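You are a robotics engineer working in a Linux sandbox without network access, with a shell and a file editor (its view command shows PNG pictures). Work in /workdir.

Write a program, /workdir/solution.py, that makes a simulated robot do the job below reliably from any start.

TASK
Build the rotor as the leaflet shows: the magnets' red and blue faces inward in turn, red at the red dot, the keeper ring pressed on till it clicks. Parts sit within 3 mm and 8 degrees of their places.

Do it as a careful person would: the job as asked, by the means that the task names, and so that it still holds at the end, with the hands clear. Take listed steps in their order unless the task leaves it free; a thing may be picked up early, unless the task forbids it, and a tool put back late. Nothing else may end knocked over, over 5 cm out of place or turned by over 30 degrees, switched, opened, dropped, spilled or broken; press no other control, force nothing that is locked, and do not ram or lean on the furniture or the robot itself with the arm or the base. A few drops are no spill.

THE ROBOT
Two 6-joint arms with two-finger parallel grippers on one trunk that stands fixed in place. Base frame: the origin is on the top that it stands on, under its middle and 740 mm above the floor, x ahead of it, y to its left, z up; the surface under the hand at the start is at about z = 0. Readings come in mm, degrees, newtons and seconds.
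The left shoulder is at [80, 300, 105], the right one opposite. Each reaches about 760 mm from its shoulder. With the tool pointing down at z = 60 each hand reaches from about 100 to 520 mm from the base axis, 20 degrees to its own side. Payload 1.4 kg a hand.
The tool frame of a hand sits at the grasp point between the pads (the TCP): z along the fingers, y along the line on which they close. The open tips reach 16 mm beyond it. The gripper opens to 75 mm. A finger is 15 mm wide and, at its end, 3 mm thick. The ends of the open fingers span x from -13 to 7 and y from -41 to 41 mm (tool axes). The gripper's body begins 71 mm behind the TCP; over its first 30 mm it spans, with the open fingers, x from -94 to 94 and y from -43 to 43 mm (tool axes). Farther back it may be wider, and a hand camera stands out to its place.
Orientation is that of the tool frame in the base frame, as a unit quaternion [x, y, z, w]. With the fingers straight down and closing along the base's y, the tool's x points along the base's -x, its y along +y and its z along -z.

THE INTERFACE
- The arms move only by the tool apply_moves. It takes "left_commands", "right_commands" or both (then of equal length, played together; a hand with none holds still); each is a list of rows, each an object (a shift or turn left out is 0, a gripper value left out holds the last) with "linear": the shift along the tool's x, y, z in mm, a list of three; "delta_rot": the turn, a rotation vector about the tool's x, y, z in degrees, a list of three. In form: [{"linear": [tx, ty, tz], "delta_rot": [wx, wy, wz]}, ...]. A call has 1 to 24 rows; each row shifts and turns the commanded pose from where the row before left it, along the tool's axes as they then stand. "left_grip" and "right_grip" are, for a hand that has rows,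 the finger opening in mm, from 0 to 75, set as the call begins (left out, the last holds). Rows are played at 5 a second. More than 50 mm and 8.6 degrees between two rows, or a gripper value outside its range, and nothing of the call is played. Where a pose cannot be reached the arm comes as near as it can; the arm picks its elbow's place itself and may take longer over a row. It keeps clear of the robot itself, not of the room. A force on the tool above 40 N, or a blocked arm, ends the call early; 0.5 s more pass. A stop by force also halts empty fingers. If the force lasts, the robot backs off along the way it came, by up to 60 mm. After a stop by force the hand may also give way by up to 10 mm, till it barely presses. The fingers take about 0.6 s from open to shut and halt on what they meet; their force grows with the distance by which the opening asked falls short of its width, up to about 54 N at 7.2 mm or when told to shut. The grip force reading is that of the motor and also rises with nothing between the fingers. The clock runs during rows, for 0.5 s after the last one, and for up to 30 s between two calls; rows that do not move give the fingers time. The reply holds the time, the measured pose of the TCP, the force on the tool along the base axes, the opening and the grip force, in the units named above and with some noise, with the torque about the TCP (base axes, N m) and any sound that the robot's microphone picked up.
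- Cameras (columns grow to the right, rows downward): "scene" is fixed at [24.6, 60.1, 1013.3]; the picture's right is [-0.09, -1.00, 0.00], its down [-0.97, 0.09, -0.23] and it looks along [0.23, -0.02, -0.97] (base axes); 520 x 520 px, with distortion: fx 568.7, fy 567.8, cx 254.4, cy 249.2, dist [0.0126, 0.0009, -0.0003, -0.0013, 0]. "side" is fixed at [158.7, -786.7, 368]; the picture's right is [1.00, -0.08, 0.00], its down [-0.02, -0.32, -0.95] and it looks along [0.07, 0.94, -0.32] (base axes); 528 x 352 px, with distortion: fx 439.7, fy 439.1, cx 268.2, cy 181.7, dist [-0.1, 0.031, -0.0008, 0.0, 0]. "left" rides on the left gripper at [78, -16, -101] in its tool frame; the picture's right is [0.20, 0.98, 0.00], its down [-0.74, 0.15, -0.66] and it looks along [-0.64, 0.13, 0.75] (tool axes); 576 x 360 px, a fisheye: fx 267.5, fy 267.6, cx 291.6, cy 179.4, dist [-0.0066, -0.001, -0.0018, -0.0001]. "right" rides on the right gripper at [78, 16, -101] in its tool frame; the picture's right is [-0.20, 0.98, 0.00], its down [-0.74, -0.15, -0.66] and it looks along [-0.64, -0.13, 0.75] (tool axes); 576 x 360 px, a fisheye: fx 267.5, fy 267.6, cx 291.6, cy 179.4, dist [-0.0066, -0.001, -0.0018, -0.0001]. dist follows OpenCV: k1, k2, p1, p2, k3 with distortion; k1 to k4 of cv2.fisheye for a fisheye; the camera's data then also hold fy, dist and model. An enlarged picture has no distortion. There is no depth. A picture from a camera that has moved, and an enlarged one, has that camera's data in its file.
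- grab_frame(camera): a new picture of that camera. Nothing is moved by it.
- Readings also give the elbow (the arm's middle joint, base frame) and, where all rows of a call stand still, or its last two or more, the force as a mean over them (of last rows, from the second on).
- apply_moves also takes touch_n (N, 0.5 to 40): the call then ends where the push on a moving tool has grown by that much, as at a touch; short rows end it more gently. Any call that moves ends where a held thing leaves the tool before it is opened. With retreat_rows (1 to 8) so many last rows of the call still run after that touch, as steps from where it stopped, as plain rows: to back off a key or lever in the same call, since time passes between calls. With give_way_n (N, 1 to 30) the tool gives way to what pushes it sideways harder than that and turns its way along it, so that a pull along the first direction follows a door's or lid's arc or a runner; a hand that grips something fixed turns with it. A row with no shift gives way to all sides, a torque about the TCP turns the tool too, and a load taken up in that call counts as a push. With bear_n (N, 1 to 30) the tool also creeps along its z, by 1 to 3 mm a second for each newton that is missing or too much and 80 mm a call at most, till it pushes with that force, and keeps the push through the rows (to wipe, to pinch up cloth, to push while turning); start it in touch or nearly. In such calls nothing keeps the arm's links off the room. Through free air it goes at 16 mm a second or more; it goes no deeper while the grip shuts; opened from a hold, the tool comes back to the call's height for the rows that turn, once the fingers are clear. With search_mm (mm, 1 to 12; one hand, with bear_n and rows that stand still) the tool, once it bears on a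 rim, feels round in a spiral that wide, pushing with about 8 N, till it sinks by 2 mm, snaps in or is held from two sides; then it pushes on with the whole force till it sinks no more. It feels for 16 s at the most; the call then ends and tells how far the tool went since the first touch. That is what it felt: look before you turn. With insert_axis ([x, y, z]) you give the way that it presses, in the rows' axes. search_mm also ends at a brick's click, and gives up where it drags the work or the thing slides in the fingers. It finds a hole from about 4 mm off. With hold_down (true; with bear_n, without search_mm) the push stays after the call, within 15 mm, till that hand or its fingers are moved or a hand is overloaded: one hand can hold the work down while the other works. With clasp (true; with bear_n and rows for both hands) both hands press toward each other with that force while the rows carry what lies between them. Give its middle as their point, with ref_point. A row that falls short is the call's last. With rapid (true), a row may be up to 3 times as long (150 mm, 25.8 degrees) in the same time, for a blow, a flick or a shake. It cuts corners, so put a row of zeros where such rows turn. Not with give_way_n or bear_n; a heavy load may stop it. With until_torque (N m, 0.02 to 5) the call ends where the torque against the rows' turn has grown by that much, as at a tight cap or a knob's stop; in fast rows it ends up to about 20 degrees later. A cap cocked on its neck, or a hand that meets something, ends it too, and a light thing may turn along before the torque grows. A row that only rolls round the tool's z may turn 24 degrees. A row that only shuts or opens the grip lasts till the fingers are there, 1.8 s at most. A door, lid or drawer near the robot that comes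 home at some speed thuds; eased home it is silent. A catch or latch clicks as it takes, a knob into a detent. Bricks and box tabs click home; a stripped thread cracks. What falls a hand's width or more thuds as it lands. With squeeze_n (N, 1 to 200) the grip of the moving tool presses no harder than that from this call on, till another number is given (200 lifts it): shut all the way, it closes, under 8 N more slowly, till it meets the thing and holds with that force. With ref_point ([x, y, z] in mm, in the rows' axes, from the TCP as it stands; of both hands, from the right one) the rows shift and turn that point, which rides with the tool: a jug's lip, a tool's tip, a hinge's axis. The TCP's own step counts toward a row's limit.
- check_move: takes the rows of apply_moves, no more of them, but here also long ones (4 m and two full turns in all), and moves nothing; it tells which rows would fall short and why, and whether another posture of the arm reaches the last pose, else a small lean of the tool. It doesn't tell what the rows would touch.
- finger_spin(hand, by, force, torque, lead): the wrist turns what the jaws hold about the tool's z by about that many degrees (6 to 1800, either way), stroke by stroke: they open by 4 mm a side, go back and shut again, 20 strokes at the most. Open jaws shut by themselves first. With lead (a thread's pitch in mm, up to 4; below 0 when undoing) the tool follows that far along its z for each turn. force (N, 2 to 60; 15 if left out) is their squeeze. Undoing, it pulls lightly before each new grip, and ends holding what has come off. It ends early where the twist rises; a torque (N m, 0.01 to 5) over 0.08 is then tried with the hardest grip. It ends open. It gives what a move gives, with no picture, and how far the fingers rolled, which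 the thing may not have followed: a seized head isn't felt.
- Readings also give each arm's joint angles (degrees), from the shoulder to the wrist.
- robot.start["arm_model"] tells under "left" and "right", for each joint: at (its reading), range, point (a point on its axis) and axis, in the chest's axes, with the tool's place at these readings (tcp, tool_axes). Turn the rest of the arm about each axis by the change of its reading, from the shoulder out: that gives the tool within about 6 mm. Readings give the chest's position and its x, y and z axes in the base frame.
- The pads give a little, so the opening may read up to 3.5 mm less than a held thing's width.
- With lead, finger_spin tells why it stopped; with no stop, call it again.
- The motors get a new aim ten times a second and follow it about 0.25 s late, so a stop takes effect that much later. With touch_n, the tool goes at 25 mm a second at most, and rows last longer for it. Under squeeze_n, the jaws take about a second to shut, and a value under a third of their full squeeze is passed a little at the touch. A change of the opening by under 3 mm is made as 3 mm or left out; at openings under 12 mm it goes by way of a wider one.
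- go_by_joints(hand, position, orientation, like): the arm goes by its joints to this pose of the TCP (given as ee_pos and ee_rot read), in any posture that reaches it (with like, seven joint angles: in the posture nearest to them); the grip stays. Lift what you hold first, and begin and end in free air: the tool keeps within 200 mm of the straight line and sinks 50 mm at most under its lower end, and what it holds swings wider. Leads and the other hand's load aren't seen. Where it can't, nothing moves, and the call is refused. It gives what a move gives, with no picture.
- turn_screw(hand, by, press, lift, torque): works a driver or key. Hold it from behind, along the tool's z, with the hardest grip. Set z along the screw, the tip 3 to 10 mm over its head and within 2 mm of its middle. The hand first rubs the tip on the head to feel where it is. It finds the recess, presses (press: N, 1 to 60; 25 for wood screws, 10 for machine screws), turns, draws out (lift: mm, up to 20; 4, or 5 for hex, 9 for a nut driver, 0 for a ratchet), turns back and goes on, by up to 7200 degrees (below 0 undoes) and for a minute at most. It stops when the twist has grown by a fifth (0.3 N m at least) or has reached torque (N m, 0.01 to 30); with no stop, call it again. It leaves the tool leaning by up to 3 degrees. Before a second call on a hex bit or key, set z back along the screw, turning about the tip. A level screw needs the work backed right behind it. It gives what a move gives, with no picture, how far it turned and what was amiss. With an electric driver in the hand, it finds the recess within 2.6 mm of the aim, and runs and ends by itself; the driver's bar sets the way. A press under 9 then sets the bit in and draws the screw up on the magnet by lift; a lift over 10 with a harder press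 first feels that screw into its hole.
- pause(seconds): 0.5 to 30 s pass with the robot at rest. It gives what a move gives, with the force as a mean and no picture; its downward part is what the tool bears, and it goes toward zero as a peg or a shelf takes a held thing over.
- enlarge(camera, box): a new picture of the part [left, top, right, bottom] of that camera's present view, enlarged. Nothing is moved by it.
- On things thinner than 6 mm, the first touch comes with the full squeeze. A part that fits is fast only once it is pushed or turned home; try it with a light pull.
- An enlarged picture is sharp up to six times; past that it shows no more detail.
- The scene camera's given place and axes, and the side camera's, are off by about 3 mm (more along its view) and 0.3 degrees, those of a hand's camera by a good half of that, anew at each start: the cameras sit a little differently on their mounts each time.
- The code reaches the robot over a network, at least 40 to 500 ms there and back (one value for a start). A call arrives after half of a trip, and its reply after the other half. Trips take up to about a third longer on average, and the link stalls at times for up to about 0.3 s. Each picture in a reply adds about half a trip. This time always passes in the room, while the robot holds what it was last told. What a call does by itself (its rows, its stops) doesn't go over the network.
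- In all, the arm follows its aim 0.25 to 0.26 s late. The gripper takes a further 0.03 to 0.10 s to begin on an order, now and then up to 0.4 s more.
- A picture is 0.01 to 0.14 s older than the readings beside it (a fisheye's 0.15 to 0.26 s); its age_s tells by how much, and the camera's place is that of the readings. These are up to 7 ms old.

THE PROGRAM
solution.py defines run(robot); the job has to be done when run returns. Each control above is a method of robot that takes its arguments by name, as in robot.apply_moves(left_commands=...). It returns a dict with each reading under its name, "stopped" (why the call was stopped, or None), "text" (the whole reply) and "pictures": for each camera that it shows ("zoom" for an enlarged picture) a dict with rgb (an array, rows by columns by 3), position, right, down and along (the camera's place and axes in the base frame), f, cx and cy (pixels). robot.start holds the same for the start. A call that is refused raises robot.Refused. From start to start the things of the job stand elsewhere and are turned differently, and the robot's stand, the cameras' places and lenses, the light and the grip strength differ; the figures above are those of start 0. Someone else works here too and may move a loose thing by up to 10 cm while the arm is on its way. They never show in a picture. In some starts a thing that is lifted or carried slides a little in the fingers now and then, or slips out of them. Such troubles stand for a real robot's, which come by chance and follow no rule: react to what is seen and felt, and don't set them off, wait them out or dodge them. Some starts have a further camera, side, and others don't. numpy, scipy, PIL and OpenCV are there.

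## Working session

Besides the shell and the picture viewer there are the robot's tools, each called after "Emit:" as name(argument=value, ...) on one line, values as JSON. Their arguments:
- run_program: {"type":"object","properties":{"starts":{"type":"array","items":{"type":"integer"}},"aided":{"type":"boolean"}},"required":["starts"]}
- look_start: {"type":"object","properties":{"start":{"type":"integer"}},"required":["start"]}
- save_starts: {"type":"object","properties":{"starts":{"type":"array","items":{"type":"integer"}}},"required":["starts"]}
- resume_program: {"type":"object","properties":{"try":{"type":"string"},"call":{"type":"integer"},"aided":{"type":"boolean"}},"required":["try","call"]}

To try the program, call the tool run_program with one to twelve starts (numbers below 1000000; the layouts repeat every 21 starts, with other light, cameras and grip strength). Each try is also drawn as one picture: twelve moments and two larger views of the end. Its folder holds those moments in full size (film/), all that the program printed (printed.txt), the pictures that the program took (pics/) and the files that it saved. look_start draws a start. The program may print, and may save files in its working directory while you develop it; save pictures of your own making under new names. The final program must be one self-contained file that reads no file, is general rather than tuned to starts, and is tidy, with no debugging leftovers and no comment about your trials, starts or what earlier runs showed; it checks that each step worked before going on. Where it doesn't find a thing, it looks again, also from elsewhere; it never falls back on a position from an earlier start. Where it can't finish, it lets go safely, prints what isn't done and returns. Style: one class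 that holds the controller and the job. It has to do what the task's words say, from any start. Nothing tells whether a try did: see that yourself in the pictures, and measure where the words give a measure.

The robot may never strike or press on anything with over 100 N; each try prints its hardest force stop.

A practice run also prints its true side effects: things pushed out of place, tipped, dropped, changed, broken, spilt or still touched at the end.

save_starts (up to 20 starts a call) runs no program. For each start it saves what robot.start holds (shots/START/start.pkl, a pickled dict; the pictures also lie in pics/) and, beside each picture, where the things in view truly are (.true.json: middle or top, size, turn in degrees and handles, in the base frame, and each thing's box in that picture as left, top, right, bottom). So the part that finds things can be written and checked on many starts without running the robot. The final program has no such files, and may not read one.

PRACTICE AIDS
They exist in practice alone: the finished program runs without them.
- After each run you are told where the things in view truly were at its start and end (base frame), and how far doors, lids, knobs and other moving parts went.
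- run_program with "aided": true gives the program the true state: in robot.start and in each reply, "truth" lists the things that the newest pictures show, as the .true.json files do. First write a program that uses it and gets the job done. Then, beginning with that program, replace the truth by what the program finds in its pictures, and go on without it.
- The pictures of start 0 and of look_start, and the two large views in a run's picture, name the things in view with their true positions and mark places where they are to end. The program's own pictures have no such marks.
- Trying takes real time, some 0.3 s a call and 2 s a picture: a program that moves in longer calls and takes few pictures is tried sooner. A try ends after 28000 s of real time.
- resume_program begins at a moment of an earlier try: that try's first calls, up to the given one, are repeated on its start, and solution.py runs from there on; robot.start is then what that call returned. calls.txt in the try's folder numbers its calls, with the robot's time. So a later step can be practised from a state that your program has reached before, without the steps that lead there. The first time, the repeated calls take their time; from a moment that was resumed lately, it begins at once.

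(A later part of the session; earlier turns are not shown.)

```bash
cd /workdir && ls && ls dev && wc -l dev/p*.py && cat dev/p1_head.py && cat dev/p3_motion.py
```

```text
dev
dev_bak017
dev_bak019
dev_bak021
dev_bak023
dev_bak024
dev_bak025
dev_bak027
dev_bak031
dev_bak035
dev_bak044
final_022.py
final_024.py
final_029.py
final_033.py
final_040.py
pics
runs
shots
solution.py
start0
an1.py
base.py
build.py
cam.py
check.py
ed.py
lg.sh
lint.py
m.png
m2.png
mont.py
off.py
old_p4.py
p1_head.py
p2_vision.py
p3_motion.py
p4_job.py
p5_dbg.py
plot.py
scores.npy
scores5.npy
seq.sh
st.py
sum.py
t1.py
t2.py
t_col.py
t_conv.py
t_drop.py
t_fing.py
t_fing2.py
t_free.py
t_held.py
t_lean.py
t_mag.py
t_plan.py
t_rack.py
t_reach.py
t_ring.py
t_ring2.py
t_ring3.py
t_ring4.py
t_ring5.py
t_ring6.py
t_ring7.py
t_scene.py
t_search.py
t_settle.py
t_stray.py
vis.py
x1.py
x10.py
x2.py
x3.py
x4.py
x5.py
x6.py
x7.py
x8.py
x9.py
  134 dev/p1_head.py
  324 dev/p2_vision.py
  265 dev/p3_motion.py
  725 dev/p4_job.py
   87 dev/p5_dbg.py
   14 dev/plot.py
 1549 total
"""Builds the ten-pole rotor: steel ring on the jig, ten magnets in turn, keeper pressed on.

The arms' readings are off by millimetres and degrees, so every grasp and every
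insertion is steered by the hand's camera: the edges of the known parts are fitted
in its picture, which gives the hand's true pose beside them.
Lengths are in mm and angles in degrees.
"""
from itertools import product
from operator import itemgetter
from types import SimpleNamespace

import cv2
import numpy as np
from scipy.ndimage import gaussian_filter1d
from scipy.optimize import linear_sum_assignment
from scipy.spatial.transform import Rotation
import pickle, time  #DBG

HANDS = ('left', 'right')
SIDE = {'left': 1, 'right': -1}
JOINTS = [0, 1, 3, 4, 5, 6]
FRICTION = np.array([0.3, 0.9, 0.45, 0.55, 0.55, 0.45])  # how far each joint trails its aim, at first guess
UP = np.array([0.0, 0.0, 1.0])
TIP = np.array([0.0, 0.0, 16.0])  # middle of the fingertips in the tool frame

# The parts. Radii of the ten-sided hub are measured to its flats.
PLATE_HALF, PLATE_TOP = 80.0, 10.0
HUB_TOP, HUB_TOP_R, HUB_SHOULDER, HUB_R = 26.0, 41.0, 22.5, 44.2
DOT_AT, DOT_R = 31.3, 6.5
RING_IN, RING_OUT, RING_FLANGE, RING_HEIGHT, FLANGE_HEIGHT = 51.5, 56.5, 63.0, 30.0, 3.0
RING_TOP = PLATE_TOP + RING_HEIGHT
KEEPER_IN, KEEPER_OUT, KEEPER_HEIGHT = 45.0, 61.0, 12.0
RACK_HALF, RACK_THICK, SLOTS, SLOT_Z = (20.0, 112.0), 3.5, (-80, -40, 0, 40, 80), 20.0
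MAGNET_HALF = np.array([2.5, 12.0, 15.0])  # its x points out of the red face
CORNERS = np.array(list(product((-1, 1), repeat=3)))
POCKET_R, POLES = 47.4, 10
ORDER = (0, 2, 4, 6, 8, 1, 3, 5, 7, 9)  # the pockets as the leaflet fills them; 0 is at the red dot

CLEAR = 72.0  # fingertip height at which a held part passes over everything
MAGNET_GRIP = 6.5  # how far the fingertips reach down on it
RING = SimpleNamespace(name='ring', radius=54.0, height=RING_HEIGHT, wall=5.0, grip=16.0, seat=PLATE_TOP, hover=22.0)
KEEPER = SimpleNamespace(name='keeper', radius=53.0, height=KEEPER_HEIGHT, wall=16.0, grip=9.0, seat=35.0, hover=10.0)
PRESS_R = 48.5  # where the fingertips press on the keeper
LEANS = (0, 7, -7, 14, -14, 21, -21)
PLAY = 11.0  # how much wider than a fallen magnet the fingers open
SLANT = 38.0  # the lean at which a flat magnet is taken; a quarter turn from there stands it up

# Colour changes met on crossing an edge outward, and the colour classes of pixels.
TO_DARK = np.full(3, -1 / 3)
TO_GREEN = np.array([-1.0, 1.0, 0.0])
OFF_BLUE = np.array([0.0, 1.0, -1.0])
OFF_YELLOW = np.array([-0.6, 0.0, 0.6])
OFF_STEEL = np.array([-0.5, 0.0, -0.5])
BLUE_TO_RED = np.array([0.7, 0.0, -0.7])
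GREEN, WHITE, RED, BLUE, WOOD, YELLOW, GROUND = np.eye(7)  # GROUND: whatever cannot be the steel ring


class Missed(Exception):
    """A step failed and may be tried again."""


def rot(vector):
    return cv2.Rodrigues(np.radians(np.asarray(vector, float)))[0]


def rotvec(matrix):
    return Rotation.from_matrix(matrix).as_rotvec(degrees=True)


def turn(yaw):
    return rot(UP * yaw)


def down(yaw):
    """Tool axes with the fingers down, closing along the heading yaw + 90."""
    return turn(yaw) @ np.diag([-1.0, 1.0, -1.0])


def heading(vector):
    return np.degrees(np.arctan2(vector[1], vector[0]))


def wrap(angle):
    return (angle + 180) % 360 - 180


def frame(p, R):
    T = np.eye(4)
    T[:3, :3], T[:3, 3] = R, p
    return T


def level(T, z=None):
    """The frame T with its z upright; at that height if one is given."""
    return frame(T[:3, 3] if z is None else [*T[:2, 3], z], turn(heading(T[:, 0])))


def tilt(T):
    return np.degrees(np.arccos(min(1, abs(T[2, 2]))))


def at_tip(p, yaw, lean=0.0):
    """The tool with its fingertips at p, leaning about the line on which they close."""
    R = down(yaw) @ rot([0, lean, 0])
    return frame(np.asarray(p) - R @ TIP, R)


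def shifted(T, shift):
    return frame(T[:3, 3] + shift, T[:3, :3])


def tip_height(T):
    """How high the lowest corner of the fingertips is with the tool at T."""
    return carry(T, TIP)[2] - 5.5 * abs(T[2, 0])


def at_height(T, z):
    """The tool frame T moved up or down till its fingertips are at z."""
    return shifted(T, UP * (z - tip_height(T)))


def grid(T, reach, step):
    """Shifts along the axes of the frame T, up to reach each way."""
    axes = [np.linspace(-r, r, 2 * round(r / step) + 1) for r in reach]
    return np.array(list(product(*axes))) @ T[:3, :3].T


def carry(T, points):
    return np.asarray(points) @ T[:3, :3].T + T[:3, 3]


inv, norm, first = np.linalg.inv, np.linalg.norm, itemgetter(0)


class RotorBuilder:
    """The controller of both arms and the job."""

    def __init__(self, robot):
        self.robot = robot
        self.robot = Counted(robot)  #DBG
        if RESUME: return self.dbg_load()  #DBG
        self.lenses = robot.start['pictures']
        self.clicked = False
        self.plan = {}
        self.arms = {hand: self.make_arm(hand, robot.start) for hand in HANDS}
        self.note(robot.start)
        for arm in self.arms.values():
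            arm.aim = arm.read
        self.jig = self.keeper = None
        self.overview = None  # the first view from above with the hands out of the way
        self.racks = []
        self.ring_on = False
        self.filled = set()
        self.fumbles = []  # grips that have not got hold of a fallen magnet

    # ------------------------------------------------------------------ arms

    def make_arm(self, hand, start):
        model, chest = start['arm_model'][hand], np.array(start['chest position'])
        axes = np.array(model['axis'])[JOINTS]
        tool = frame(model['tcp'] + chest, Rotation.from_matrix(np.array(model['tool_axes']).T).as_matrix())
        read = frame(start[hand + '_ee_pos'], tool[:3, :3])
        return SimpleNamespace(
            name=hand, side=SIDE[hand], tool=tool, at=np.array(model['at'])[JOINTS],
            limits=np.array(model['range'])[JOINTS], points=np.array(model['point'])[JOINTS] + chest,
            axes=axes / norm(axes, axis=1, keepdims=True),
            mount=inv(read) @ self.camera_frame(start['pictures'][hand]),
            mount_fix=np.eye(4),  # how the camera truly sits, as told by the fingers in its picture
            offset=np.zeros(6),  # true joint angles less the read ones
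            offsets={},  # the same as last measured at each fixed part
            friction=FRICTION.copy(), lead=np.zeros(6),  # how far each joint trails, and which way it last went
            bias=np.zeros(6),  # what the aim needs beyond friction, as for a load
            load=None,  # where the held part was taken, and the tool's frame there
            parked=False, adrift=False)  # whether a stop has left the aim uncertain

    @staticmethod
    def forward(arm, q):
        """The tool's frame and the Jacobian at these joint angles."""
        T, axes, points = np.eye(4), [], []
        for axis, point, angle in zip(arm.axes, arm.points, q - arm.at):
            axes.append(T[:3, :3] @ axis)
            points.append(carry(T, point))
            R = rot(axis * angle)
            T = T @ frame(point - R @ point, R)
        T = T @ arm.tool
        return T, np.c_[np.radians(np.cross(axes, T[:3, 3] - points)), axes].T

    def inverse(self, arm, target, q):
        q = np.array(q, float)
        for _ in range(40):
            T, J = self.forward(arm, q)
            error = np.r_[target[:3, 3] - T[:3, 3], rotvec(target[:3, :3] @ T[:3, :3].T)]
            if abs(error).max() < 1e-3:
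                break
            step = np.linalg.lstsq(J, error, rcond=None)[0]
            q[:5] += step[:5] * min(1, 15 / (abs(step[:5]).max() + 1e-9))
            q[5] += step[5]
        q[5] = wrap(q[5])
        return q

    def margin(self, arm, target):
        """How far the joints stay from their ends with the tool at target."""
        q = self.inverse(arm, target, arm.at)
        if norm(self.forward(arm, q)[0][:3, 3] - target[:3, 3]) > 1:
            return -180.0
        q = q - arm.offset
        return min((q - arm.limits[:, 0]).min(), (arm.limits[:, 1] - q).min())

    def note(self, reply):
        self.reply = reply
        self.clicked |= any(sound in str(reply.get('heard')) for sound in ('snap', 'click'))
        for hand, arm in self.arms.items():
            arm.read = frame(reply[hand + '_ee_pos'], Rotation.from_quat(reply[hand + '_ee_rot']).as_matrix())
            arm.q = self.inverse(arm, arm.read, np.array(reply[hand + '_joint angles'])[JOINTS])
            arm.width = reply[hand + '_gripper_width']

    def pose(self, arm):
        """Where the tool truly is, as far as known."""
        return self.forward(arm, arm.q + arm.offset)[0]

    def play(self, aims, grip=None, **options):
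        """Sends the hands named in aims through those frames. False if the robot stopped them."""
        while aims:
            aims = {hand: self.shorten(self.arms[hand].aim, frames) for hand, frames in aims.items()}
            count, call, ends = min(24, max(map(len, aims.values()))), dict(options), {}
            for hand, frames in aims.items():
                way = [self.arms[hand].aim] + (frames + frames[-1:] * count)[:count]
                steps, ends[hand] = [inv(a) @ b for a, b in zip(way, way[1:])], way[-1]
                call[hand + '_commands'] = [
                    {'linear': step[:3, 3].tolist(), 'delta_rot': rotvec(step[:3, :3]).tolist()} for step in steps]
                if grip is not None:
                    call[hand + '_grip'] = float(grip)
            self.note(self.robot.apply_moves(**call))
            self.dbg_call(aims, grip)  #DBG
            astray = self.reply['stopped'] or 'bear_n' in options or 'out of reach' in self.reply['text']
            for hand, end in ends.items():
                arm = self.arms[hand]
                arm.aim, arm.adrift = (arm.read, True) if astray else (end, arm.adrift)
            for arm in self.arms.values():
                if arm.load and arm.width < 1.5:
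                    arm.load = None
                    raise Missed('a part slipped out of the fingers')
            if self.reply['stopped']:
                return False
            aims = {hand: frames[count:] for hand, frames in aims.items() if frames[count:]}
        return True

    def route(self, arm, target, step):
        """Aims that lead the tool straight to target, each ahead by the friction of the joints that move."""
        q0 = arm.q + arm.offset
        q1 = self.inverse(arm, target, q0)
        p0, p1 = self.pose(arm)[:3, 3], target[:3, 3]
        swing = abs(q1[5] - q0[5]) + abs(q1[0] - q0[0]) + norm(q1[1:4].sum() - q0[1:4].sum()) + abs(q1[4] - q0[4])
        count = int(np.ceil(max(norm(p1 - p0) / step, swing / 6.5, 1)))
        aims, q, arm.lead = [], q0, np.zeros(6)
        for share in np.arange(1, count + 1) / count:
            R = self.forward(arm, q0 + (q1 - q0) * share)[0][:3, :3]
            ahead = self.inverse(arm, frame(p0 + (p1 - p0) * share, R), q)
            arm.lead = np.clip(arm.lead + (ahead - q) / 0.15, -1, 1)
            q = ahead
            aims.append(self.forward(arm, q - arm.offset + arm.bias + arm.lead * arm.friction)[0])
        return aims + aims[-1:]

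    @staticmethod
    def shorten(before, aims):
        """Splits steps that are too long for one row."""
        result = []
        for T in aims:
            step = inv(before) @ T
            shift, swing = step[:3, 3], rotvec(step[:3, :3])
            count = int(max(norm(shift) / 48, norm(swing) / 8.3)) + 1
            result += [before @ frame(shift * k / count, rot(swing * k / count)) for k in range(1, count + 1)]
            before = T
        return result

    def move(self, arm, target, step=35.0, grip=None):
        return self.play({arm.name: self.route(arm, target, step)}, grip)

    def settle(self, arm, target, within=0.8, tries=5, step=10.0):
        """Moves in free air till the tool is that near target, learning how the joints trail."""
        for count in range(tries):
            pose = self.pose(arm)
            shift, swing = (pose - target)[:3, 3], rotvec((inv(pose) @ target)[:3, :3])
            if norm(shift * [1, 1, 0.5]) < within and norm(swing) < 2:
                break
            if count and shift[2] > 10:
                raise Missed('the hand meets something on its way down')
            self.move(arm, target, step)
            short = np.clip(self.inverse(arm, target, arm.q) - arm.q - arm.offset, -1, 1)
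            arm.bias = np.clip(arm.bias + 0.3 * short, -2.5, 2.5)
            arm.friction = np.clip(arm.friction + 0.2 * short * arm.lead, 0.4 * FRICTION, 1.8 * FRICTION)
            self.log('try', arm.name[0], count, (self.pose(arm) - target)[:3, 3], 'bias', arm.bias, 'fr', arm.friction * 10)  #DBG

    def set_grip(self, arm, width, rows=4, **options):
        self.play({arm.name: [arm.aim] * rows}, width, **options)
        return arm.width

    def rise(self, arm, height, step=10.0, grip=None):
        """Straight up till the fingertips are at that height."""
        target = at_height(self.pose(arm), height)
        for _ in range(4):
            if tip_height(self.pose(arm)) > height - 4:
                break
            self.move(arm, target, step, grip)
            if not arm.adrift:
                break
            arm.aim = arm.read
        self.regain_aim(arm)

    def regain_aim(self, arm):
        """After a stop, in free air: gives the arm an aim that is known exactly."""
        if arm.adrift:
            aim = self.forward(arm, arm.q + arm.bias)[0]
            try:
                self.note(self.robot.go_by_joints(
                    hand=arm.name, position=aim[:3, 3].tolist(), like=self.reply[arm.name + '_joint angles'],
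                    orientation=Rotation.from_matrix(aim[:3, :3]).as_quat().tolist()))
            except self.robot.Refused:
                return
            arm.aim, arm.adrift = aim, False

    def travel(self, arm, target, where=None, grip=None, alone=True):
        """Over the work to target; alone, the other arm makes way. where names the part it goes to."""
        if alone:
            self.park(self.arms[HANDS[arm.side > 0]])
        self.rise(arm, CLEAR)
        arm.offset, arm.parked = arm.offsets.get(where, arm.offset), False
        self.move(arm, target, 35.0, grip)
        self.regain_aim(arm)

    def park(self, *arms):
        """Takes the hands out to the sides, clear of the work and of the overhead view."""
        routes = {}
        for arm in (arm for arm in arms if not arm.parked):
            self.rise(arm, CLEAR)
            spot, arm.parked = np.array([250.0, arm.side * 520.0, 150.0]), True
            routes[arm.name] = self.route(arm, frame(spot, down(arm.side * 45)), 42.0)
        self.play(routes)

    def look(self, arm, points=None, masked=True):
        """The hand camera's view with the gripper masked out; enlarged round the points if given."""
        to_true = self.pose(arm) @ arm.mount_fix @ inv(arm.read)
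        if points is None:
            picture = self.robot.grab_frame(camera=arm.name)['pictures'][arm.name]
        else:
            lens = self.lenses[arm.name]
            box = self.box_round(lens, to_true @ arm.read @ arm.mount, points)
            picture = self.robot.enlarge(camera=arm.name, box=box)['pictures']['zoom']
        view = self.make_view(picture, to_true @ self.camera_frame(picture))
        for body in self.gripper_bodies(arm.width) if masked else ():
            self.cover(view, carry(self.pose(arm), body))
        self.dbg_look(arm, view)  #DBG
        return view

    def box_round(self, lens, pose, points):
        uv = self.project(lens, carry(inv(pose), points))
        height, width = lens['rgb'].shape[:2]
        middle, half = (uv.min(0) + uv.max(0)) / 2, max(np.ptp(uv, axis=0).max() / 2 + 8, 45)
        low = np.clip(middle - half, 0, [width - 40, height - 40])
        high = np.clip(middle + half, low + 40, [width, height])
        return [int(v) for v in (*low, *high)]

    def look_down(self, points=None):
        """The overhead camera's view; enlarged round the points if given."""
        if points is None:
            picture = self.robot.grab_frame(camera='scene')['pictures']['scene']
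        else:
            lens = self.lenses['scene']
            box = self.box_round(lens, self.camera_frame(lens), points)
            picture = self.robot.enlarge(camera='scene', box=box)['pictures']['zoom']
        view = self.make_view(picture, self.camera_frame(picture))
        self.dbg_look(None, view)  #DBG
        return view

    @staticmethod
    def gripper_bodies(width):
        """Convex bodies in the tool frame that hold the fingers and the gripper's front."""
        sections = [(6.2, -6.2, 16.3, 3.3), (6.5, -24, -4, 6.8), (7, -45, -28, 15), (10, -70, -56, 36)]
        bodies = [[(x, side * (width / 2 + y), z) for front, back, z, thick in pair
                   for x in (front, back) for y in (-0.4, thick)]
                  for side in (1, -1) for pair in zip(sections, sections[1:])]
        return bodies + [[(x, y + dy, z) for x in (-60, 14) for dy in (0, 22) for z in (-54, -90)]
                         for y in range(-66, 66, 22)]

    def calibrate_camera(self, arm):
        """Finds how the hand's camera sits from the edges of the open fingers."""
        view = self.make_view(self.lenses[arm.name], arm.mount)
        seen, quality = self.fit(view, lambda eye: self.finger_edges(arm.width), np.eye(4),
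                                 [3, 3, 3, 0.2, 0.2, 0.2], 6)
        if quality > 0.5:
            arm.mount_fix = inv(seen)

    def register(self, arm, where, place, seen):
        """Corrects the arm's joint offsets, given that the part at place was seen at seen."""
        true = place @ inv(seen) @ self.pose(arm)
        self.log('register', true[:3, 3] - self.pose(arm)[:3, 3], rotvec(true[:3, :3] @ self.pose(arm)[:3, :3].T))  #DBG
        arm.offset = arm.offsets[where] = self.inverse(arm, true, arm.q) - arm.q
```

```bash
cd /workdir && cat dev/p4_job.py
```

```text
    # ------------------------------------------------------------------ finding the parts

    def views(self):
        """Views of the table: from above, then from the hands."""
        self.park(*self.arms.values())
        view = self.look_down()
        self.overview = self.overview or view
        yield view
        for arm in self.arms.values():
            for y, yaw in ((400, 30), (260, 0), (140, -30)):
                self.travel(arm, at_tip([290, arm.side * y, 150], arm.side * yaw, -15))
                yield self.look(arm)

    def find(self, name, around, reach, yaws=(0,), step=2.0):
        """The frame of a part on the table."""
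        for count, view in enumerate(self.views()):
            score, place = self.match(view, self.template(name), around, reach, yaws, step)
            self.log('find', name, score, place[:3, 3])  #DBG
            if score > (0.62 if count else 0.52):
                return place
            if name == RING.name and not count:
                # Fallen onto the grey jig, the ring still shows there as what has changed since the first look.
                change = abs(cv2.GaussianBlur(view.rgb - self.overview.rgb, (0, 0), 0.8)).max(2)
                view.classes = np.maximum(view.classes, np.clip((12 - change) / 4, -1, 1)[:, :, None])
                score, place = self.match(view, self.template(name), self.jig[:2, 3], 160)
                self.log('find changed', name, score, place[:3, 3])  #DBG
                if score > 0.25:
                    return place
        raise Missed(f'the {name} is not seen')

    def find_jig(self):
        place = self.find('jig', (350, 0), 300, range(0, 360, 10), 3.0)
        self.park(*self.arms.values())
        view = self.look_down(carry(place, self.circle(100, 0, 8)))
        seen, quality = self.fit(view, self.jig_edges, place, [5, 5, 0.05, 0.01, 0.01, 5], 6)
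        self.jig = level(seen, 0) if quality > 0.4 else place
        self.log('jig', quality, self.jig[:3, 3], heading(self.jig[:, 0]))  #DBG

    def find_rack(self, side):
        place = self.find('rack', self.jig[:2, 3] + [0, side * 260], 200, range(-90, 90, 3))
        rack = SimpleNamespace(name=f'rack {side}', place=place, magnets={})
        view = self.count_magnets(rack)
        seen, quality = self.fit(view, lambda eye: self.rack_edges(rack, eye), place, [4, 4, 0.05, 0.01, 0.01, 3], 5)
        if quality > 0.4:
            rack.place = level(seen, 0)
        self.log('rack', quality, rack.place[:3, 3], heading(rack.place[:, 0]), rack.magnets)  #DBG
        self.racks.append(rack)

    def count_magnets(self, rack):
        """Notes which slots of the rack hold a magnet, and which way round."""
        self.park(*self.arms.values())
        view = self.look_down(carry(rack.place, [[0, -RACK_HALF[1], 0], [0, RACK_HALF[1], 0]]))
        sides = {slot: self.red_side(view, rack.place @ self.slot_frame(slot, 1)) for slot in SLOTS}
        rack.magnets = {slot: red for slot, red in sides.items() if red}
        return view

    def red_side(self, view, place):
        """To which side of place's x a standing magnet shows its red face; 0 if there is none."""
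        x = np.arange(-12, 12.1, 0.4)
        points = np.stack(np.meshgrid(x, np.linspace(-7, 7, 8), [MAGNET_HALF[2]], indexing='ij'), -1)[:, :, 0]
        classes = self.sample(np.float32(view.classes @ np.c_[RED, BLUE]), self.pixels(view, carry(place, points)))
        red, blue = (classes.mean(1).T + 1) * 0.2
        self.log('red_side', red.sum(), blue.sum(), red @ x / (red.sum() + 1e-6), blue @ x / (blue.sum() + 1e-6))  #DBG
        if min(red.sum(), blue.sum()) < 0.3 or red.sum() + blue.sum() < 2.5:
            return 0
        return int(np.sign(red @ x / red.sum() - blue @ x / blue.sum()))

    def sight(self, arm, view, where, place, model):
        """Corrects the arm's pose by a fixed part in its picture, searching wider as needed. False if it isn't seen."""
        def searches():
            if where in arm.offsets:
                yield 5, None, [4, 4, 4, 1, 1, 1]
            if arm.offsets:
                yield 11, None, [8, 8, 7, 1.5, 1.5, 2]
            yaws = heading(place[:, 0]) + np.arange(-8, 9, 4)
            yield 8, self.match(view, self.template(where.split()[0]), place[:2, 3], 36, yaws)[1], [20, 20, 20, 6, 6, 6]

        best = (0.55, None)
        for reach, start, sigma in searches():
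            best = max(best, self.fit(view, model, place, sigma, reach, start, self.pose(arm)[:3, 3])[::-1], key=first)
            if best[0] > 0.9:
                break
        if best[1] is not None:
            self.register(arm, where, place, best[1])
            view.pose = place @ inv(best[1]) @ view.pose
        return best[1] is not None

    def see_jig(self, arm, view=None):
        return self.sight(arm, view or self.look(arm), 'jig', self.jig, self.jig_edges)

    def see_rack(self, arm, rack, view=None):
        return self.sight(arm, view or self.look(arm), rack.name, rack.place, lambda eye: self.rack_edges(rack, eye))

    def gaze(self, arm, spot, aside=0.0):
        """Takes the open fingers to spot, the camera toward the shoulder, leaning no more than the reach asks."""
        poses = [at_tip(spot, heading(spot - arm.points[0]) + aside, -lean) for lean in range(0, 45, 5)]
        self.travel(arm, min(poses, key=lambda pose: self.strain(arm, pose, 10) + tilt(pose)), 'jig', 75)

    def meet_jig(self, arm):
        """The arm's first look at the jig, which tells how far its readings are off."""
        way = (self.jig[:3, 3] - arm.points[0]) * [1, 1, 0]
        for short, z in ((45, 100), (70, 120), (20, 90)):
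            self.gaze(arm, self.jig[:3, 3] - way / norm(way) * short + UP * z)
            if self.see_jig(arm):
                return
        raise Missed(f'the {arm.name} hand does not see the jig')

    # ------------------------------------------------------------------ holding

    def take(self, arm, where, place, grip, thickness):
        """Goes down on the part at place and lifts it. Gives its frame in the tool."""
        self.move(arm, place @ grip, 4)
        self.set_grip(arm, 0, 6)
        if not max(2.0, thickness - 4) < arm.width < thickness + 4:
            raise Missed('the fingers did not close on the part')
        held, arm.load = inv(self.pose(arm)) @ place, (where, self.pose(arm))
        self.rise(arm, CLEAR, 7)
        return held

    def see_held(self, arm, view, model, held, sigma, enough, play=0):
        """The held part's frame in the tool, measured anew: it may have slid or swung between the pads.
        A fit of the quality enough is taken at once; with play, the part is first sought that far along the pads."""
        tool, pads, best = self.pose(arm), TIP - [0, 0, 4], (0.45, held)
        for slide, swing in ((0, 0), (4, 0), (-3, 0), (2, 10), (2, -10), (8, 0), (3, 22), (3, -22), (4, 36), (4, -36)):
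            R = rot([0, swing, 0])
            guess = frame(pads - R @ pads + [0, 0, slide], R) @ held
            edges = model(carry(inv(tool @ guess), view.pose[:3, 3]), guess)
            start = self.search(view, edges, tool @ guess, grid(tool, [play, play / 5, 0], 0.3))[1]
            seen, quality = self.fit(view, lambda eye: model(eye, guess), start, sigma, 1.5 if play else 5,
                                     None, carry(tool, TIP))
            best = max(best, (quality - 0.18 * (slide != 0), inv(tool) @ seen), key=first)
            if best[0] > enough:
                break
        self.log('held', best[0], 'moved', (inv(held) @ best[1])[:3, 3], rotvec((inv(held) @ best[1])[:3, :3]))  #DBG
        return best[1]

    def line_up(self, arm, held, goal, see):
        """Brings the held part to goal till the pictures agree. see measures the part and the place below it."""
        held, sighted = see(held)
        for _ in range(5):
            self.settle(arm, goal @ inv(held), 0.9, 3)
            held, sighted = see(held)
            miss = (self.pose(arm) @ held)[:3, 3] - goal[:3, 3]
            self.log('line_up', miss, sighted)  #DBG
            if sighted and norm(miss * [1, 1, 0.3]) < 1.2:
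                break
        if not sighted:
            raise Missed('the place for the held part is not seen')
        return held

    def let_go(self):
        """Sets what a hand holds back where it was taken, and lifts the hands clear."""
        for arm in self.arms.values():
            if arm.load:
                where, pose = arm.load
                try:
                    self.travel(arm, at_height(pose, CLEAR), where)
                    for _ in range(4):
                        self.settle(arm, shifted(pose, UP * 22))
                        self.move(arm, pose, 3)
                        if self.pose(arm)[2, 3] < pose[2, 3] + 4:
                            break
                except Missed:
                    pass
            if not arm.parked:
                self.release(arm, arm.width + 12)

    def release(self, arm, width):
        """Opens the fingers where they are and lifts them clear."""
        arm.load = None
        if abs(arm.bias).max() > 0.8:
            arm.bias[:] = 0
            self.move(arm, self.pose(arm))
        self.set_grip(arm, min(width, 75))
        self.rise(arm, CLEAR)

    # ------------------------------------------------------------------ the steel ring and the keeper

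    def strain(self, arm, pose, margin=6.0):
        """A cost for the joints coming nearer to their ends than margin with the tool above pose."""
        return 20 * max(0, margin - self.margin(arm, at_height(pose, max(CLEAR, tip_height(pose)))))

    def gaps(self, spot):
        """How far that spot is from each rack and, last, from the jig."""
        return [norm(np.maximum(abs(carry(inv(place), spot)[:2]) - half, 0))
                for place, half in [(rack.place, RACK_HALF) for rack in self.racks] + [(self.jig, PLATE_HALF)]]

    def plan_round(self, part, place):
        """The arm, its grip on the part's wall, and the part's frames at place and on the jig that suit that grip."""
        def turned(T, bearing):
            return T @ frame(np.zeros(3), turn(bearing - heading(T[:, 0])))

        options, seat = [], shifted(self.jig, UP * part.seat)
        for arm, yaw, lean in product(self.arms.values(), (90, -90), LEANS[:5]):
            # A finger widens toward its back, so the middle of its hold lies behind its tip.
            ahead = down(yaw)[:, 0] * 0.43 * part.grip
            grip = at_tip(ahead + [part.radius, 0, part.height - part.grip], yaw, lean)
            takes, puts = [], []
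            for aside in range(-120, 121, 30):
                take = turned(place, heading(arm.points[0] - place[:3, 3]) + aside)
                cost = self.strain(arm, take @ grip) + 2 * max(0, 45 - min(self.gaps(carry(take @ grip, TIP))))
                takes.append((cost + abs(aside) / 15, take))
            # On the jig the ring's inner finger has to come down at a pocket, between the ribs.
            for bearing in heading(seat[:, 0]) + 36 * np.arange(POLES) - heading(carry(grip, TIP)) * (part is RING):
                aside = abs(wrap(bearing - heading(arm.points[0] - seat[:3, 3])))
                if aside < 100:
                    puts.append((self.strain(arm, turned(seat, bearing) @ grip) + aside / 15, turned(seat, bearing)))
            take, put = min(takes, key=first), min(puts, key=first)
            cost = take[0] + put[0] + lean ** 2 / 10 + norm((arm.points[0] - place[:3, 3])[:2]) / 100
            options.append((cost, arm, grip, take[1], put[1]))
        self.log('plan', part.name, *[x for o in [min(options, key=first)] for x in (o[0], o[1].name, heading(o[3][:, 0]), heading(o[4][:, 0]))])  #DBG
        return min(options, key=first)[1:]

    def round_edges(self, part, eye):
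        return self.steel_edges(eye) if part is RING else self.keeper_edges(eye)

    def see_round(self, arm, part, place):
        """The frame of the part that lies near place. Where it lies flat, it corrects the arm's height and tilt."""
        view, near_jig = self.look(arm), norm((place - self.jig)[:2, 3]) < 150
        if near_jig:
            self.see_jig(arm, view)
        score, start = self.match(view, self.template(part.name), place[:2, 3], 40, [heading(place[:, 0])])
        model = self.ring_edges if part is RING else self.keeper_edges
        seen, quality = self.fit(view, model, start, [5, 5, 4, 0.7, 0.7, 0.01], 4)
        self.log('see', part.name, score, quality, seen[:3, 3] - place[:3, 3], tilt(seen))  #DBG
        if score > 0.5 and quality > 0.65 and tilt(seen) < 3 and not near_jig:
            self.register(arm, part.name, level(seen, 0), seen)
            return level(seen, 0)
        seen, quality = self.see_propped(view, part, place)
        if quality < 0.5:
            raise Missed(f'the {part.name} is no longer where it was')
        return seen

    def see_propped(self, view, part, place):
        """The frame of a part near place that may rest on something, as after a fall, and the quality of that fit."""
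        slopes = [slope * way for slope in (8, 16, 24, 32) for way in self.circle(1, 0, slope // 2 + 2)]
        guesses = [frame([*place[:2, 3], height], rot(slope) @ level(place)[:3, :3])
                   for slope, height in product([np.zeros(3)] + slopes, range(0, 41, 10))
                   if height > part.radius * np.radians(norm(slope)) - 6]
        return self.seek(view, lambda eye, _: self.round_edges(part, eye), guesses, grid(np.eye(4), [27, 27, 0], 3),
                         [6, 6, 8, 8, 8, 0.01], [place])

    def cover_round(self, view, part, place):
        inner = part.radius - part.wall / 2 - 1
        outer = part.radius + part.wall / 2 + 1
        foot = RING_FLANGE + 1 if part is RING else outer
        section = [[inner, 0, 0], [inner, 0, part.height + 1], [outer, 0, part.height + 1], [foot, 0, 3], [foot, 0, 0]]
        for k in range(24):
            self.cover(view, carry(place, np.vstack([section @ turn(15 * j) for j in (k, k + 1)])))

    def seated(self, part, place):
        off = place[:3, 3] - self.jig[:3, 3]
        self.log('on jig', part.name, off, tilt(place))  #DBG
        return norm(off[:2]) < 2.5 and off[2] < part.seat + 3 and tilt(place) < 3

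    def mount(self, part):
        """Finds the ring or the keeper, takes it by its wall and puts it on the jig."""
        place = self.find(part.name, (350, 0), 520)
        for _ in range(2):
            arm, grip, place, goal = self.plan_round(part, place)
            self.travel(arm, at_height(place @ grip, CLEAR + 8), grip=part.wall + 28)
            place = self.see_round(arm, part, place)
            self.dbg_truth('lying', place[:3, 3], 40)  #DBG
            if self.seated(part, place):
                return
            if tilt(place) < 4:
                break
        above = shifted(grip, UP * (part.grip + 11))
        self.settle(arm, place @ above, 2)
        place = self.see_round(arm, part, place)
        self.settle(arm, place @ above, 1.5)
< truncated lines 273-479 >
            self.travel(arm, at_height(self.pocket_frame(pocket) @ grip, CLEAR), 'jig', 30)
            if self.check_pocket(arm, pocket):
                return
            held = self.take_stray(arm, grip)
        self.insert_magnet(arm, self.between_pads(held), pocket)
        if not self.check_pocket(arm, pocket):
            raise Missed('a magnet is not seated in its pocket')

    # ------------------------------------------------------------------ a fallen magnet

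    def ground(self, points, margin=0.0):
        """How high the work on the table stands under each of the points, or within margin of it."""
        radius = norm((points - self.jig[:3, 3])[:, :2], axis=1)
        heights = [np.select([radius < RING_IN - margin, radius < RING_OUT + margin], [HUB_TOP, RING_TOP])]
        boxes = [(self.jig, PLATE_HALF, PLATE_TOP), (self.keeper, KEEPER_OUT, KEEPER_HEIGHT)]
        boxes += [(self.pocket_frame(pocket), MAGNET_HALF[:2], RING_TOP) for pocket in self.filled]
        for rack in self.racks:
            boxes += [(rack.place, RACK_HALF, RACK_THICK), (rack.place, (6, SLOTS[-1] + 15), SLOT_Z)]
            boxes += [(rack.place @ self.slot_frame(slot, 1), MAGNET_HALF[:2], SLOT_Z + MAGNET_HALF[2])
                      for slot in rack.magnets]
        for place, half, height in boxes:
            heights.append(height * np.all(abs(carry(inv(place), points)[:, :2]) - margin < half, axis=1))
        return np.max(heights, axis=0)

    def lowest(self, tool, width):
        """How low the fingertips get under that frame, opened for a thing of that width, before they meet the work."""
        fingers = np.array(self.gripper_bodies(width + PLAY)[:6])
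        points = carry(tool, np.linspace(fingers[:, :4], fingers[:, 4:], 6).reshape(-1, 3))
        return tip_height(tool) + (self.ground(points, 2) - points[:, 2]).max()

    def awkward(self, arm, margin, *poses):
        """A cost for the tool at these frames straining the arm, or coming within margin of the work."""
        rear = list(product((-94, -70), np.linspace(-43, 43, 5), (-71, -101)))
        bulk = np.vstack(self.gripper_bodies(40) + [rear, arm.mount[:3, 3] + 22 * CORNERS])
        points = np.vstack([carry(pose, bulk) for pose in poses])
        ground = self.ground(points, margin)
        if np.any((ground > 0) & (ground > points[:, 2] - margin / 2)):
            return np.inf
        return sum(self.strain(arm, pose, 7 + margin / 4) for pose in poses)

    def cover_known(self, view, margin=2.5):
        """Masks out the red dot and the magnets in racks and pockets."""
        self.cover(view, carry(self.jig, self.circle(DOT_R + margin, HUB_TOP, 12) + [DOT_AT, 0, 0]))
        places = [rack.place @ self.slot_frame(slot, 1) for rack in self.racks for slot in rack.magnets]
        for place in places + [self.pocket_frame(pocket) for pocket in self.filled]:
            self.cover(view, carry(place, CORNERS * (MAGNET_HALF + margin)))

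    def find_stray(self):
        """Roughly where the fallen magnet lies, and spots of bare table to work on."""
        spots = grid(np.eye(4), [160, 420, 0], 2) + self.jig[:3, 3] - [30, 0, 0]
        heights = np.minimum(self.ground(spots) + 10, 32)[:, None]
        bare = np.all(spots % 36 < 2, axis=1) & (norm(spots, axis=1) > 220)
        for count, view in enumerate(self.views()):
            self.cover_known(view, 10 if count else 2.5)
            uv = self.pixels(view, spots + UP * heights)
            if not count:
                bare &= self.sample(cv2.blur((view.classes @ GREEN > 0) * view.clear, (45, 45)), uv) > 0.9
            # Red, blue and the purple of a magnet seen edge-on all lack green.
            rgb = cv2.GaussianBlur(view.rgb, (0, 0), 0.7)
            paint = rgb @ [1, -2, 1] > 0.21 * (rgb.mean(2) + 30)
            share = self.sample(cv2.GaussianBlur(paint * view.clear, (0, 0), 3), uv)
            self.log('stray', share.max(), spots[share.argmax()])  #DBG
            if share.max() > (0.6 if count else 0.13):
                return spots[share.argmax()], spots[bare]
        raise Missed('a fallen magnet is not seen')

    def stray_edges(self, eye, place):
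        """The edges of a fallen magnet that the work does not hide."""
        edges = self.magnet_edges(eye)
        sights = carry(place, np.linspace(edges[:, :3], eye, 51)[1:11].reshape(-1, 3))
        return edges[np.all((self.ground(sights) < sights[:, 2]).reshape(10, -1), axis=0)]

    def see_stray(self, arm, guesses):
        """The fallen magnet's frame and the quality of that fit. An axis that is nearly upright is taken to be so."""
        def accounted(place):
            """The share of the paint that the magnet accounts for at that frame."""
            edges = self.stray_edges(carry(inv(place), view.pose[:3, 3]), place)
            points = carry(place, np.vstack([edges[:, :3] + edges[:, 6:9], np.zeros(3)]))
            rest = cv2.fillConvexPoly(paint.copy(), self.outline(view, points), 0)
            return min(1, (cv2.countNonZero(paint) - cv2.countNonZero(rest)) / patch)

        spot, reach = guesses[0][:3, 3], 40
        gap, rack = min(zip(self.gaps(spot), self.racks + [None]), key=first)
        if gap < 35 and (self.see_rack(arm, rack) if rack else self.see_jig(arm)):
            reach = 16
        view = self.look(arm, spot + (22 + reach / 2) * CORNERS)
        self.cover_known(view)
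        paint = np.uint8((view.classes @ (RED + BLUE) > -1) * view.clear)
        patch = cv2.connectedComponentsWithStats(paint)[2][1:, cv2.CC_STAT_AREA].max(initial=1)
        shifts = grid(np.eye(4), [reach, reach, 0], 2)
        share = self.sample(cv2.GaussianBlur(np.float32(paint), (0, 0), 25), self.pixels(view, spot + shifts))
        seen, quality = self.seek(view, self.stray_edges, guesses, shifts[share >= 0.15 * share.max()],
                                  [4, 4, 4, 9, 9, 9], worth=accounted)
        axis = seen[:3, abs(seen[2, :3]).argmax()]
        if abs(axis[2]) > 0.97:
            seen[:3, :3] = rot(np.degrees(np.cross(axis, UP * np.sign(axis[2])))) @ seen[:3, :3]
        # Edge-on, a magnet looks much the same on whichever edge it stands.
        edge_on = abs(carry(inv(seen), view.pose[:3, 3])[0]) < 30
        return seen, quality * (0.75 if edge_on else 1)

    def examine_stray(self, arm, spot):
        """The frame of the magnet that lies near spot. In the open it lies square, and corrects the arm's height."""
        floor, in_open = min(self.ground(spot[None])[0], HUB_TOP), not self.ground(spot[None], 25)[0]
        pitches = [(0, 24), (90, 360), (-90, 360)] + ([] if in_open else [(32, 36), (-32, 36), (62, 45), (-62, 45)])
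        attitudes = [turn(yaw) @ rot([0, pitch, 0]) @ rot([swing, 0, 0]) for pitch, step in pitches
                     for yaw, swing in product(range(0, 360, step), range(0, 180, 90 if in_open and not pitch else 15))]
        guesses = [frame(spot + UP * (floor + abs(R[2]) @ MAGNET_HALF), R) for R in attitudes]
        slots = [rack.place @ self.slot_frame(slot, red)
                 for rack, slot, red in product(self.racks, SLOTS, (1, -1)) if slot not in rack.magnets]
        slots += [self.pocket_frame(pocket) @ frame(np.zeros(3), turn(yaw))
                  for pocket, yaw in product(ORDER, (0, 180)) if pocket not in self.filled]
        guesses += [slot @ frame(UP * lift, rot([swing, 0, 0]))
                    for slot, lift, swing in product(slots, (0, 4, 9), range(0, 180, 10))
                    if norm((slot[:3, 3] - spot)[:2]) < 25]
        seen, quality = None, 0.45
        for aside in (0, 60, -60):
            self.gaze(arm, spot + UP * CLEAR, aside)
            seen, quality = max((seen, quality), self.see_stray(arm, guesses), key=itemgetter(1))
            if quality > 0.85:
                break
        if seen is None:
            raise Missed('a fallen magnet is not made out')
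        place = shifted(seen, UP * in_open * (abs(seen[2, :3]) @ MAGNET_HALF - seen[2, 3]))
        self.register(arm, 'magnet', place, seen)
        return place

    @staticmethod
    def slant_grip(place):
        """The tool's frame that takes a flat magnet by its edges, at the end that is to become its top."""
        return at_height(at_tip(carry(place, UP * 8), heading(place[:, 2]), SLANT), place[2, 3] - MAGNET_HALF[0] - 2)

    def free_grip(self, arm, place):
        """The tool's frame that gets the best hold on a magnet in any attitude, and the axis on which it closes."""
        corners, options = carry(place, CORNERS * MAGNET_HALF), []
        low, top = corners[:, 2].min(), corners[:, 2].max()
        spot = 0.3 * place[:3, 3] + 0.7 * corners[corners[:, 2] > top - 6].mean(0)
        for axis, sense, lean, along in product(range(3), (1, -1), LEANS, (0, 6, -6, 11, -11)):
            across = place[:3, axis] * sense
            tool = at_tip(spot + np.cross(across, UP) * along, heading(across) - 90, lean)
            lowest = self.lowest(tool, 2 * MAGNET_HALF[axis])
            tool = at_height(tool, max(top - 9, low - 2, lowest - 2))
            cost = 100 * across[2] ** 2 + 15 * max(0, lowest + 5 - top) + abs(lean) / 3 + abs(along) + 3 * (axis != 1)
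            repeats = sum(tool[:3, 0] @ fumble[:3, 0] > 0.7 for fumble in self.fumbles)
            options.append((cost + self.strain(arm, tool) + 40 * repeats, tool, axis))
        return min(options, key=first)[1:]

    def plan_stray(self, arm, place, grip, spots):
        """The next step for the fallen magnet: the tool's frames that take it and set it down, and the width taken.
        Upright, it is taken for good; flat and in the open, it is stood up; else it is laid in the open."""
        sizes = 2 * MAGNET_HALF
        spots = sorted(spots, key=lambda spot: norm(spot - place[:3, 3]))
        benches = [frame(spot, turn(yaw)) for spot, yaw in product(spots, range(0, 360, 45))
                   if 220 < norm((spot - arm.points[0])[:2]) < 380]
        if not benches:
            raise Missed('there is no bare table to stand a fallen magnet on')
        for end in (place, place @ frame(np.zeros(3), rot([180, 0, 0]))):
            tool = end @ grip
            if end[2, 2] > 0.99 and self.lowest(tool, sizes[0]) < tip_height(tool) and self.strain(arm, tool) < 30:
                return tool, None, sizes[0]
            tool = self.slant_grip(end)
            if abs(end[2, 0]) > 0.99 and self.awkward(arm, 10, tool) < 50:
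                stands = [shifted(bench, UP * (MAGNET_HALF[2] - 3)) for bench in benches]
                stand = min(stands, key=lambda T: self.awkward(arm, 24, T @ inv(end) @ tool, T @ grip))
                return tool, stand @ inv(end) @ tool, sizes[1]
        tool, axis = self.free_grip(arm, place)
        foot = min(place[2, 3] - abs(place[2, :3]) @ MAGNET_HALF, tip_height(tool) + 2)
        base = frame([*place[:2, 3], foot], turn(heading(place[:, 2])))
        # Held by its faces, it is set down askew, so that it falls flat.
        askew = frame(np.zeros(3), rot(base[:3, :3].T @ tool[:3, 0] * 25 * (axis == 0)))
        flat = frame(UP * MAGNET_HALF[0], rot([0, 90, 0]))
        puts = [(bench @ askew @ inv(base) @ tool, self.slant_grip(bench @ flat)) for bench in benches]
        return tool, min(puts, key=lambda poses: self.awkward(arm, 24, *poses))[0], sizes[axis]

    def set_down(self, arm, target):
        """Lowers the held magnet near target in small steps till the table takes it. Then eases the push,
        which bends the soft wrist forward and would tip the magnet."""
        self.travel(arm, at_height(target, CLEAR))
        self.settle(arm, shifted(target, UP * 24), 1.5)
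        for height in range(22, -11, -2):
            self.move(arm, shifted(target, UP * height))
            self.log('STEP', height, (self.pose(arm) - target)[:3, 3] - UP * height)  #DBG
            if self.pose(arm)[2, 3] > target[2, 3] + height + 3.5:
                break
        self.settle(arm, at_height(target, tip_height(self.pose(arm)) - 1), 1.2, 3)

    def take_stray(self, arm, grip):
        """Brings a fallen magnet upright, step by step, and takes it. Gives its frame in the tool."""
        self.keeper = self.find(KEEPER.name, (350, 0), 520)
        for _ in range(6):
            spot, spots = self.find_stray()
            place = self.examine_stray(arm, spot)
            self.dbg_truth('stray', place[:3, 3], 18)  #DBG
            tool, put, width = self.plan_stray(arm, place, grip, spots)
            self.log('STRAY at', place[:3, 3], place[2, :3] * 100, 'w', width, 'tool', carry(tool, TIP), heading(-tool[:, 0]), tilt(tool), 'put', *(() if put is None else (carry(put, TIP), heading(-put[:, 0]), tilt(put))))  #DBG
            top = place[2, 3] + abs(place[2, :3]) @ MAGNET_HALF
            above = at_height(tool, max(top, self.lowest(tool, width)) + 12)
            self.fumbles.append(tool)
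            self.travel(arm, at_height(tool, CLEAR), 'magnet', width + PLAY)
            self.settle(arm, above, 2)
            seen, quality = self.see_stray(arm, [place])
            if quality > 0.5:
                self.register(arm, 'magnet', place, frame(seen[:3, 3], place[:3, :3]))
            self.settle(arm, above, 1.2)
            held = self.take(arm, 'magnet', place, inv(place) @ tool, width)
            self.fumbles.clear()
            if put is None:
                return held @ frame(np.zeros(3), rot([0 if place[2, 2] > 0 else 180, 0, 0]))
            self.set_down(arm, put)
            self.release(arm, width + 15)
        raise Missed('a fallen magnet is not brought upright')

    # ------------------------------------------------------------------ the job

    def persist(self, step, *arguments):
        """Does a step; after a miss lets go and does it again."""
        for _ in range(6):
            try:
                return step(*arguments)
            except (Missed, self.robot.Refused) as miss:
                reason = str(miss)
                self.log('MISSED', reason)  #DBG
                self.dbg_save('missed')  #DBG
                self.let_go()
        raise Missed(reason)

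    def run(self):
        try:
            for arm in self.arms.values():
                self.calibrate_camera(arm)
            self.persist(self.find_jig)
            for side in (1, -1):
                self.persist(self.find_rack, side)
            for hand in ('right', 'left'):
                self.persist(self.meet_jig, self.arms[hand])
            self.persist(self.mount, RING)
            self.ring_on = True
            self.persist(self.plan_magnets)
            self.dbg_save('magnets')  #DBG
            for pocket in ORDER:
                self.persist(self.fit_magnet, pocket)
            self.dbg_save('keeper')  #DBG
            self.persist(self.fit_keeper)
            print('The rotor is built.')
        except Missed as reason:
            print(f'Not done, with {len(self.filled)} of {POLES} magnets seated and the keeper not fast: {reason}.')
        self.park(*self.arms.values())
```

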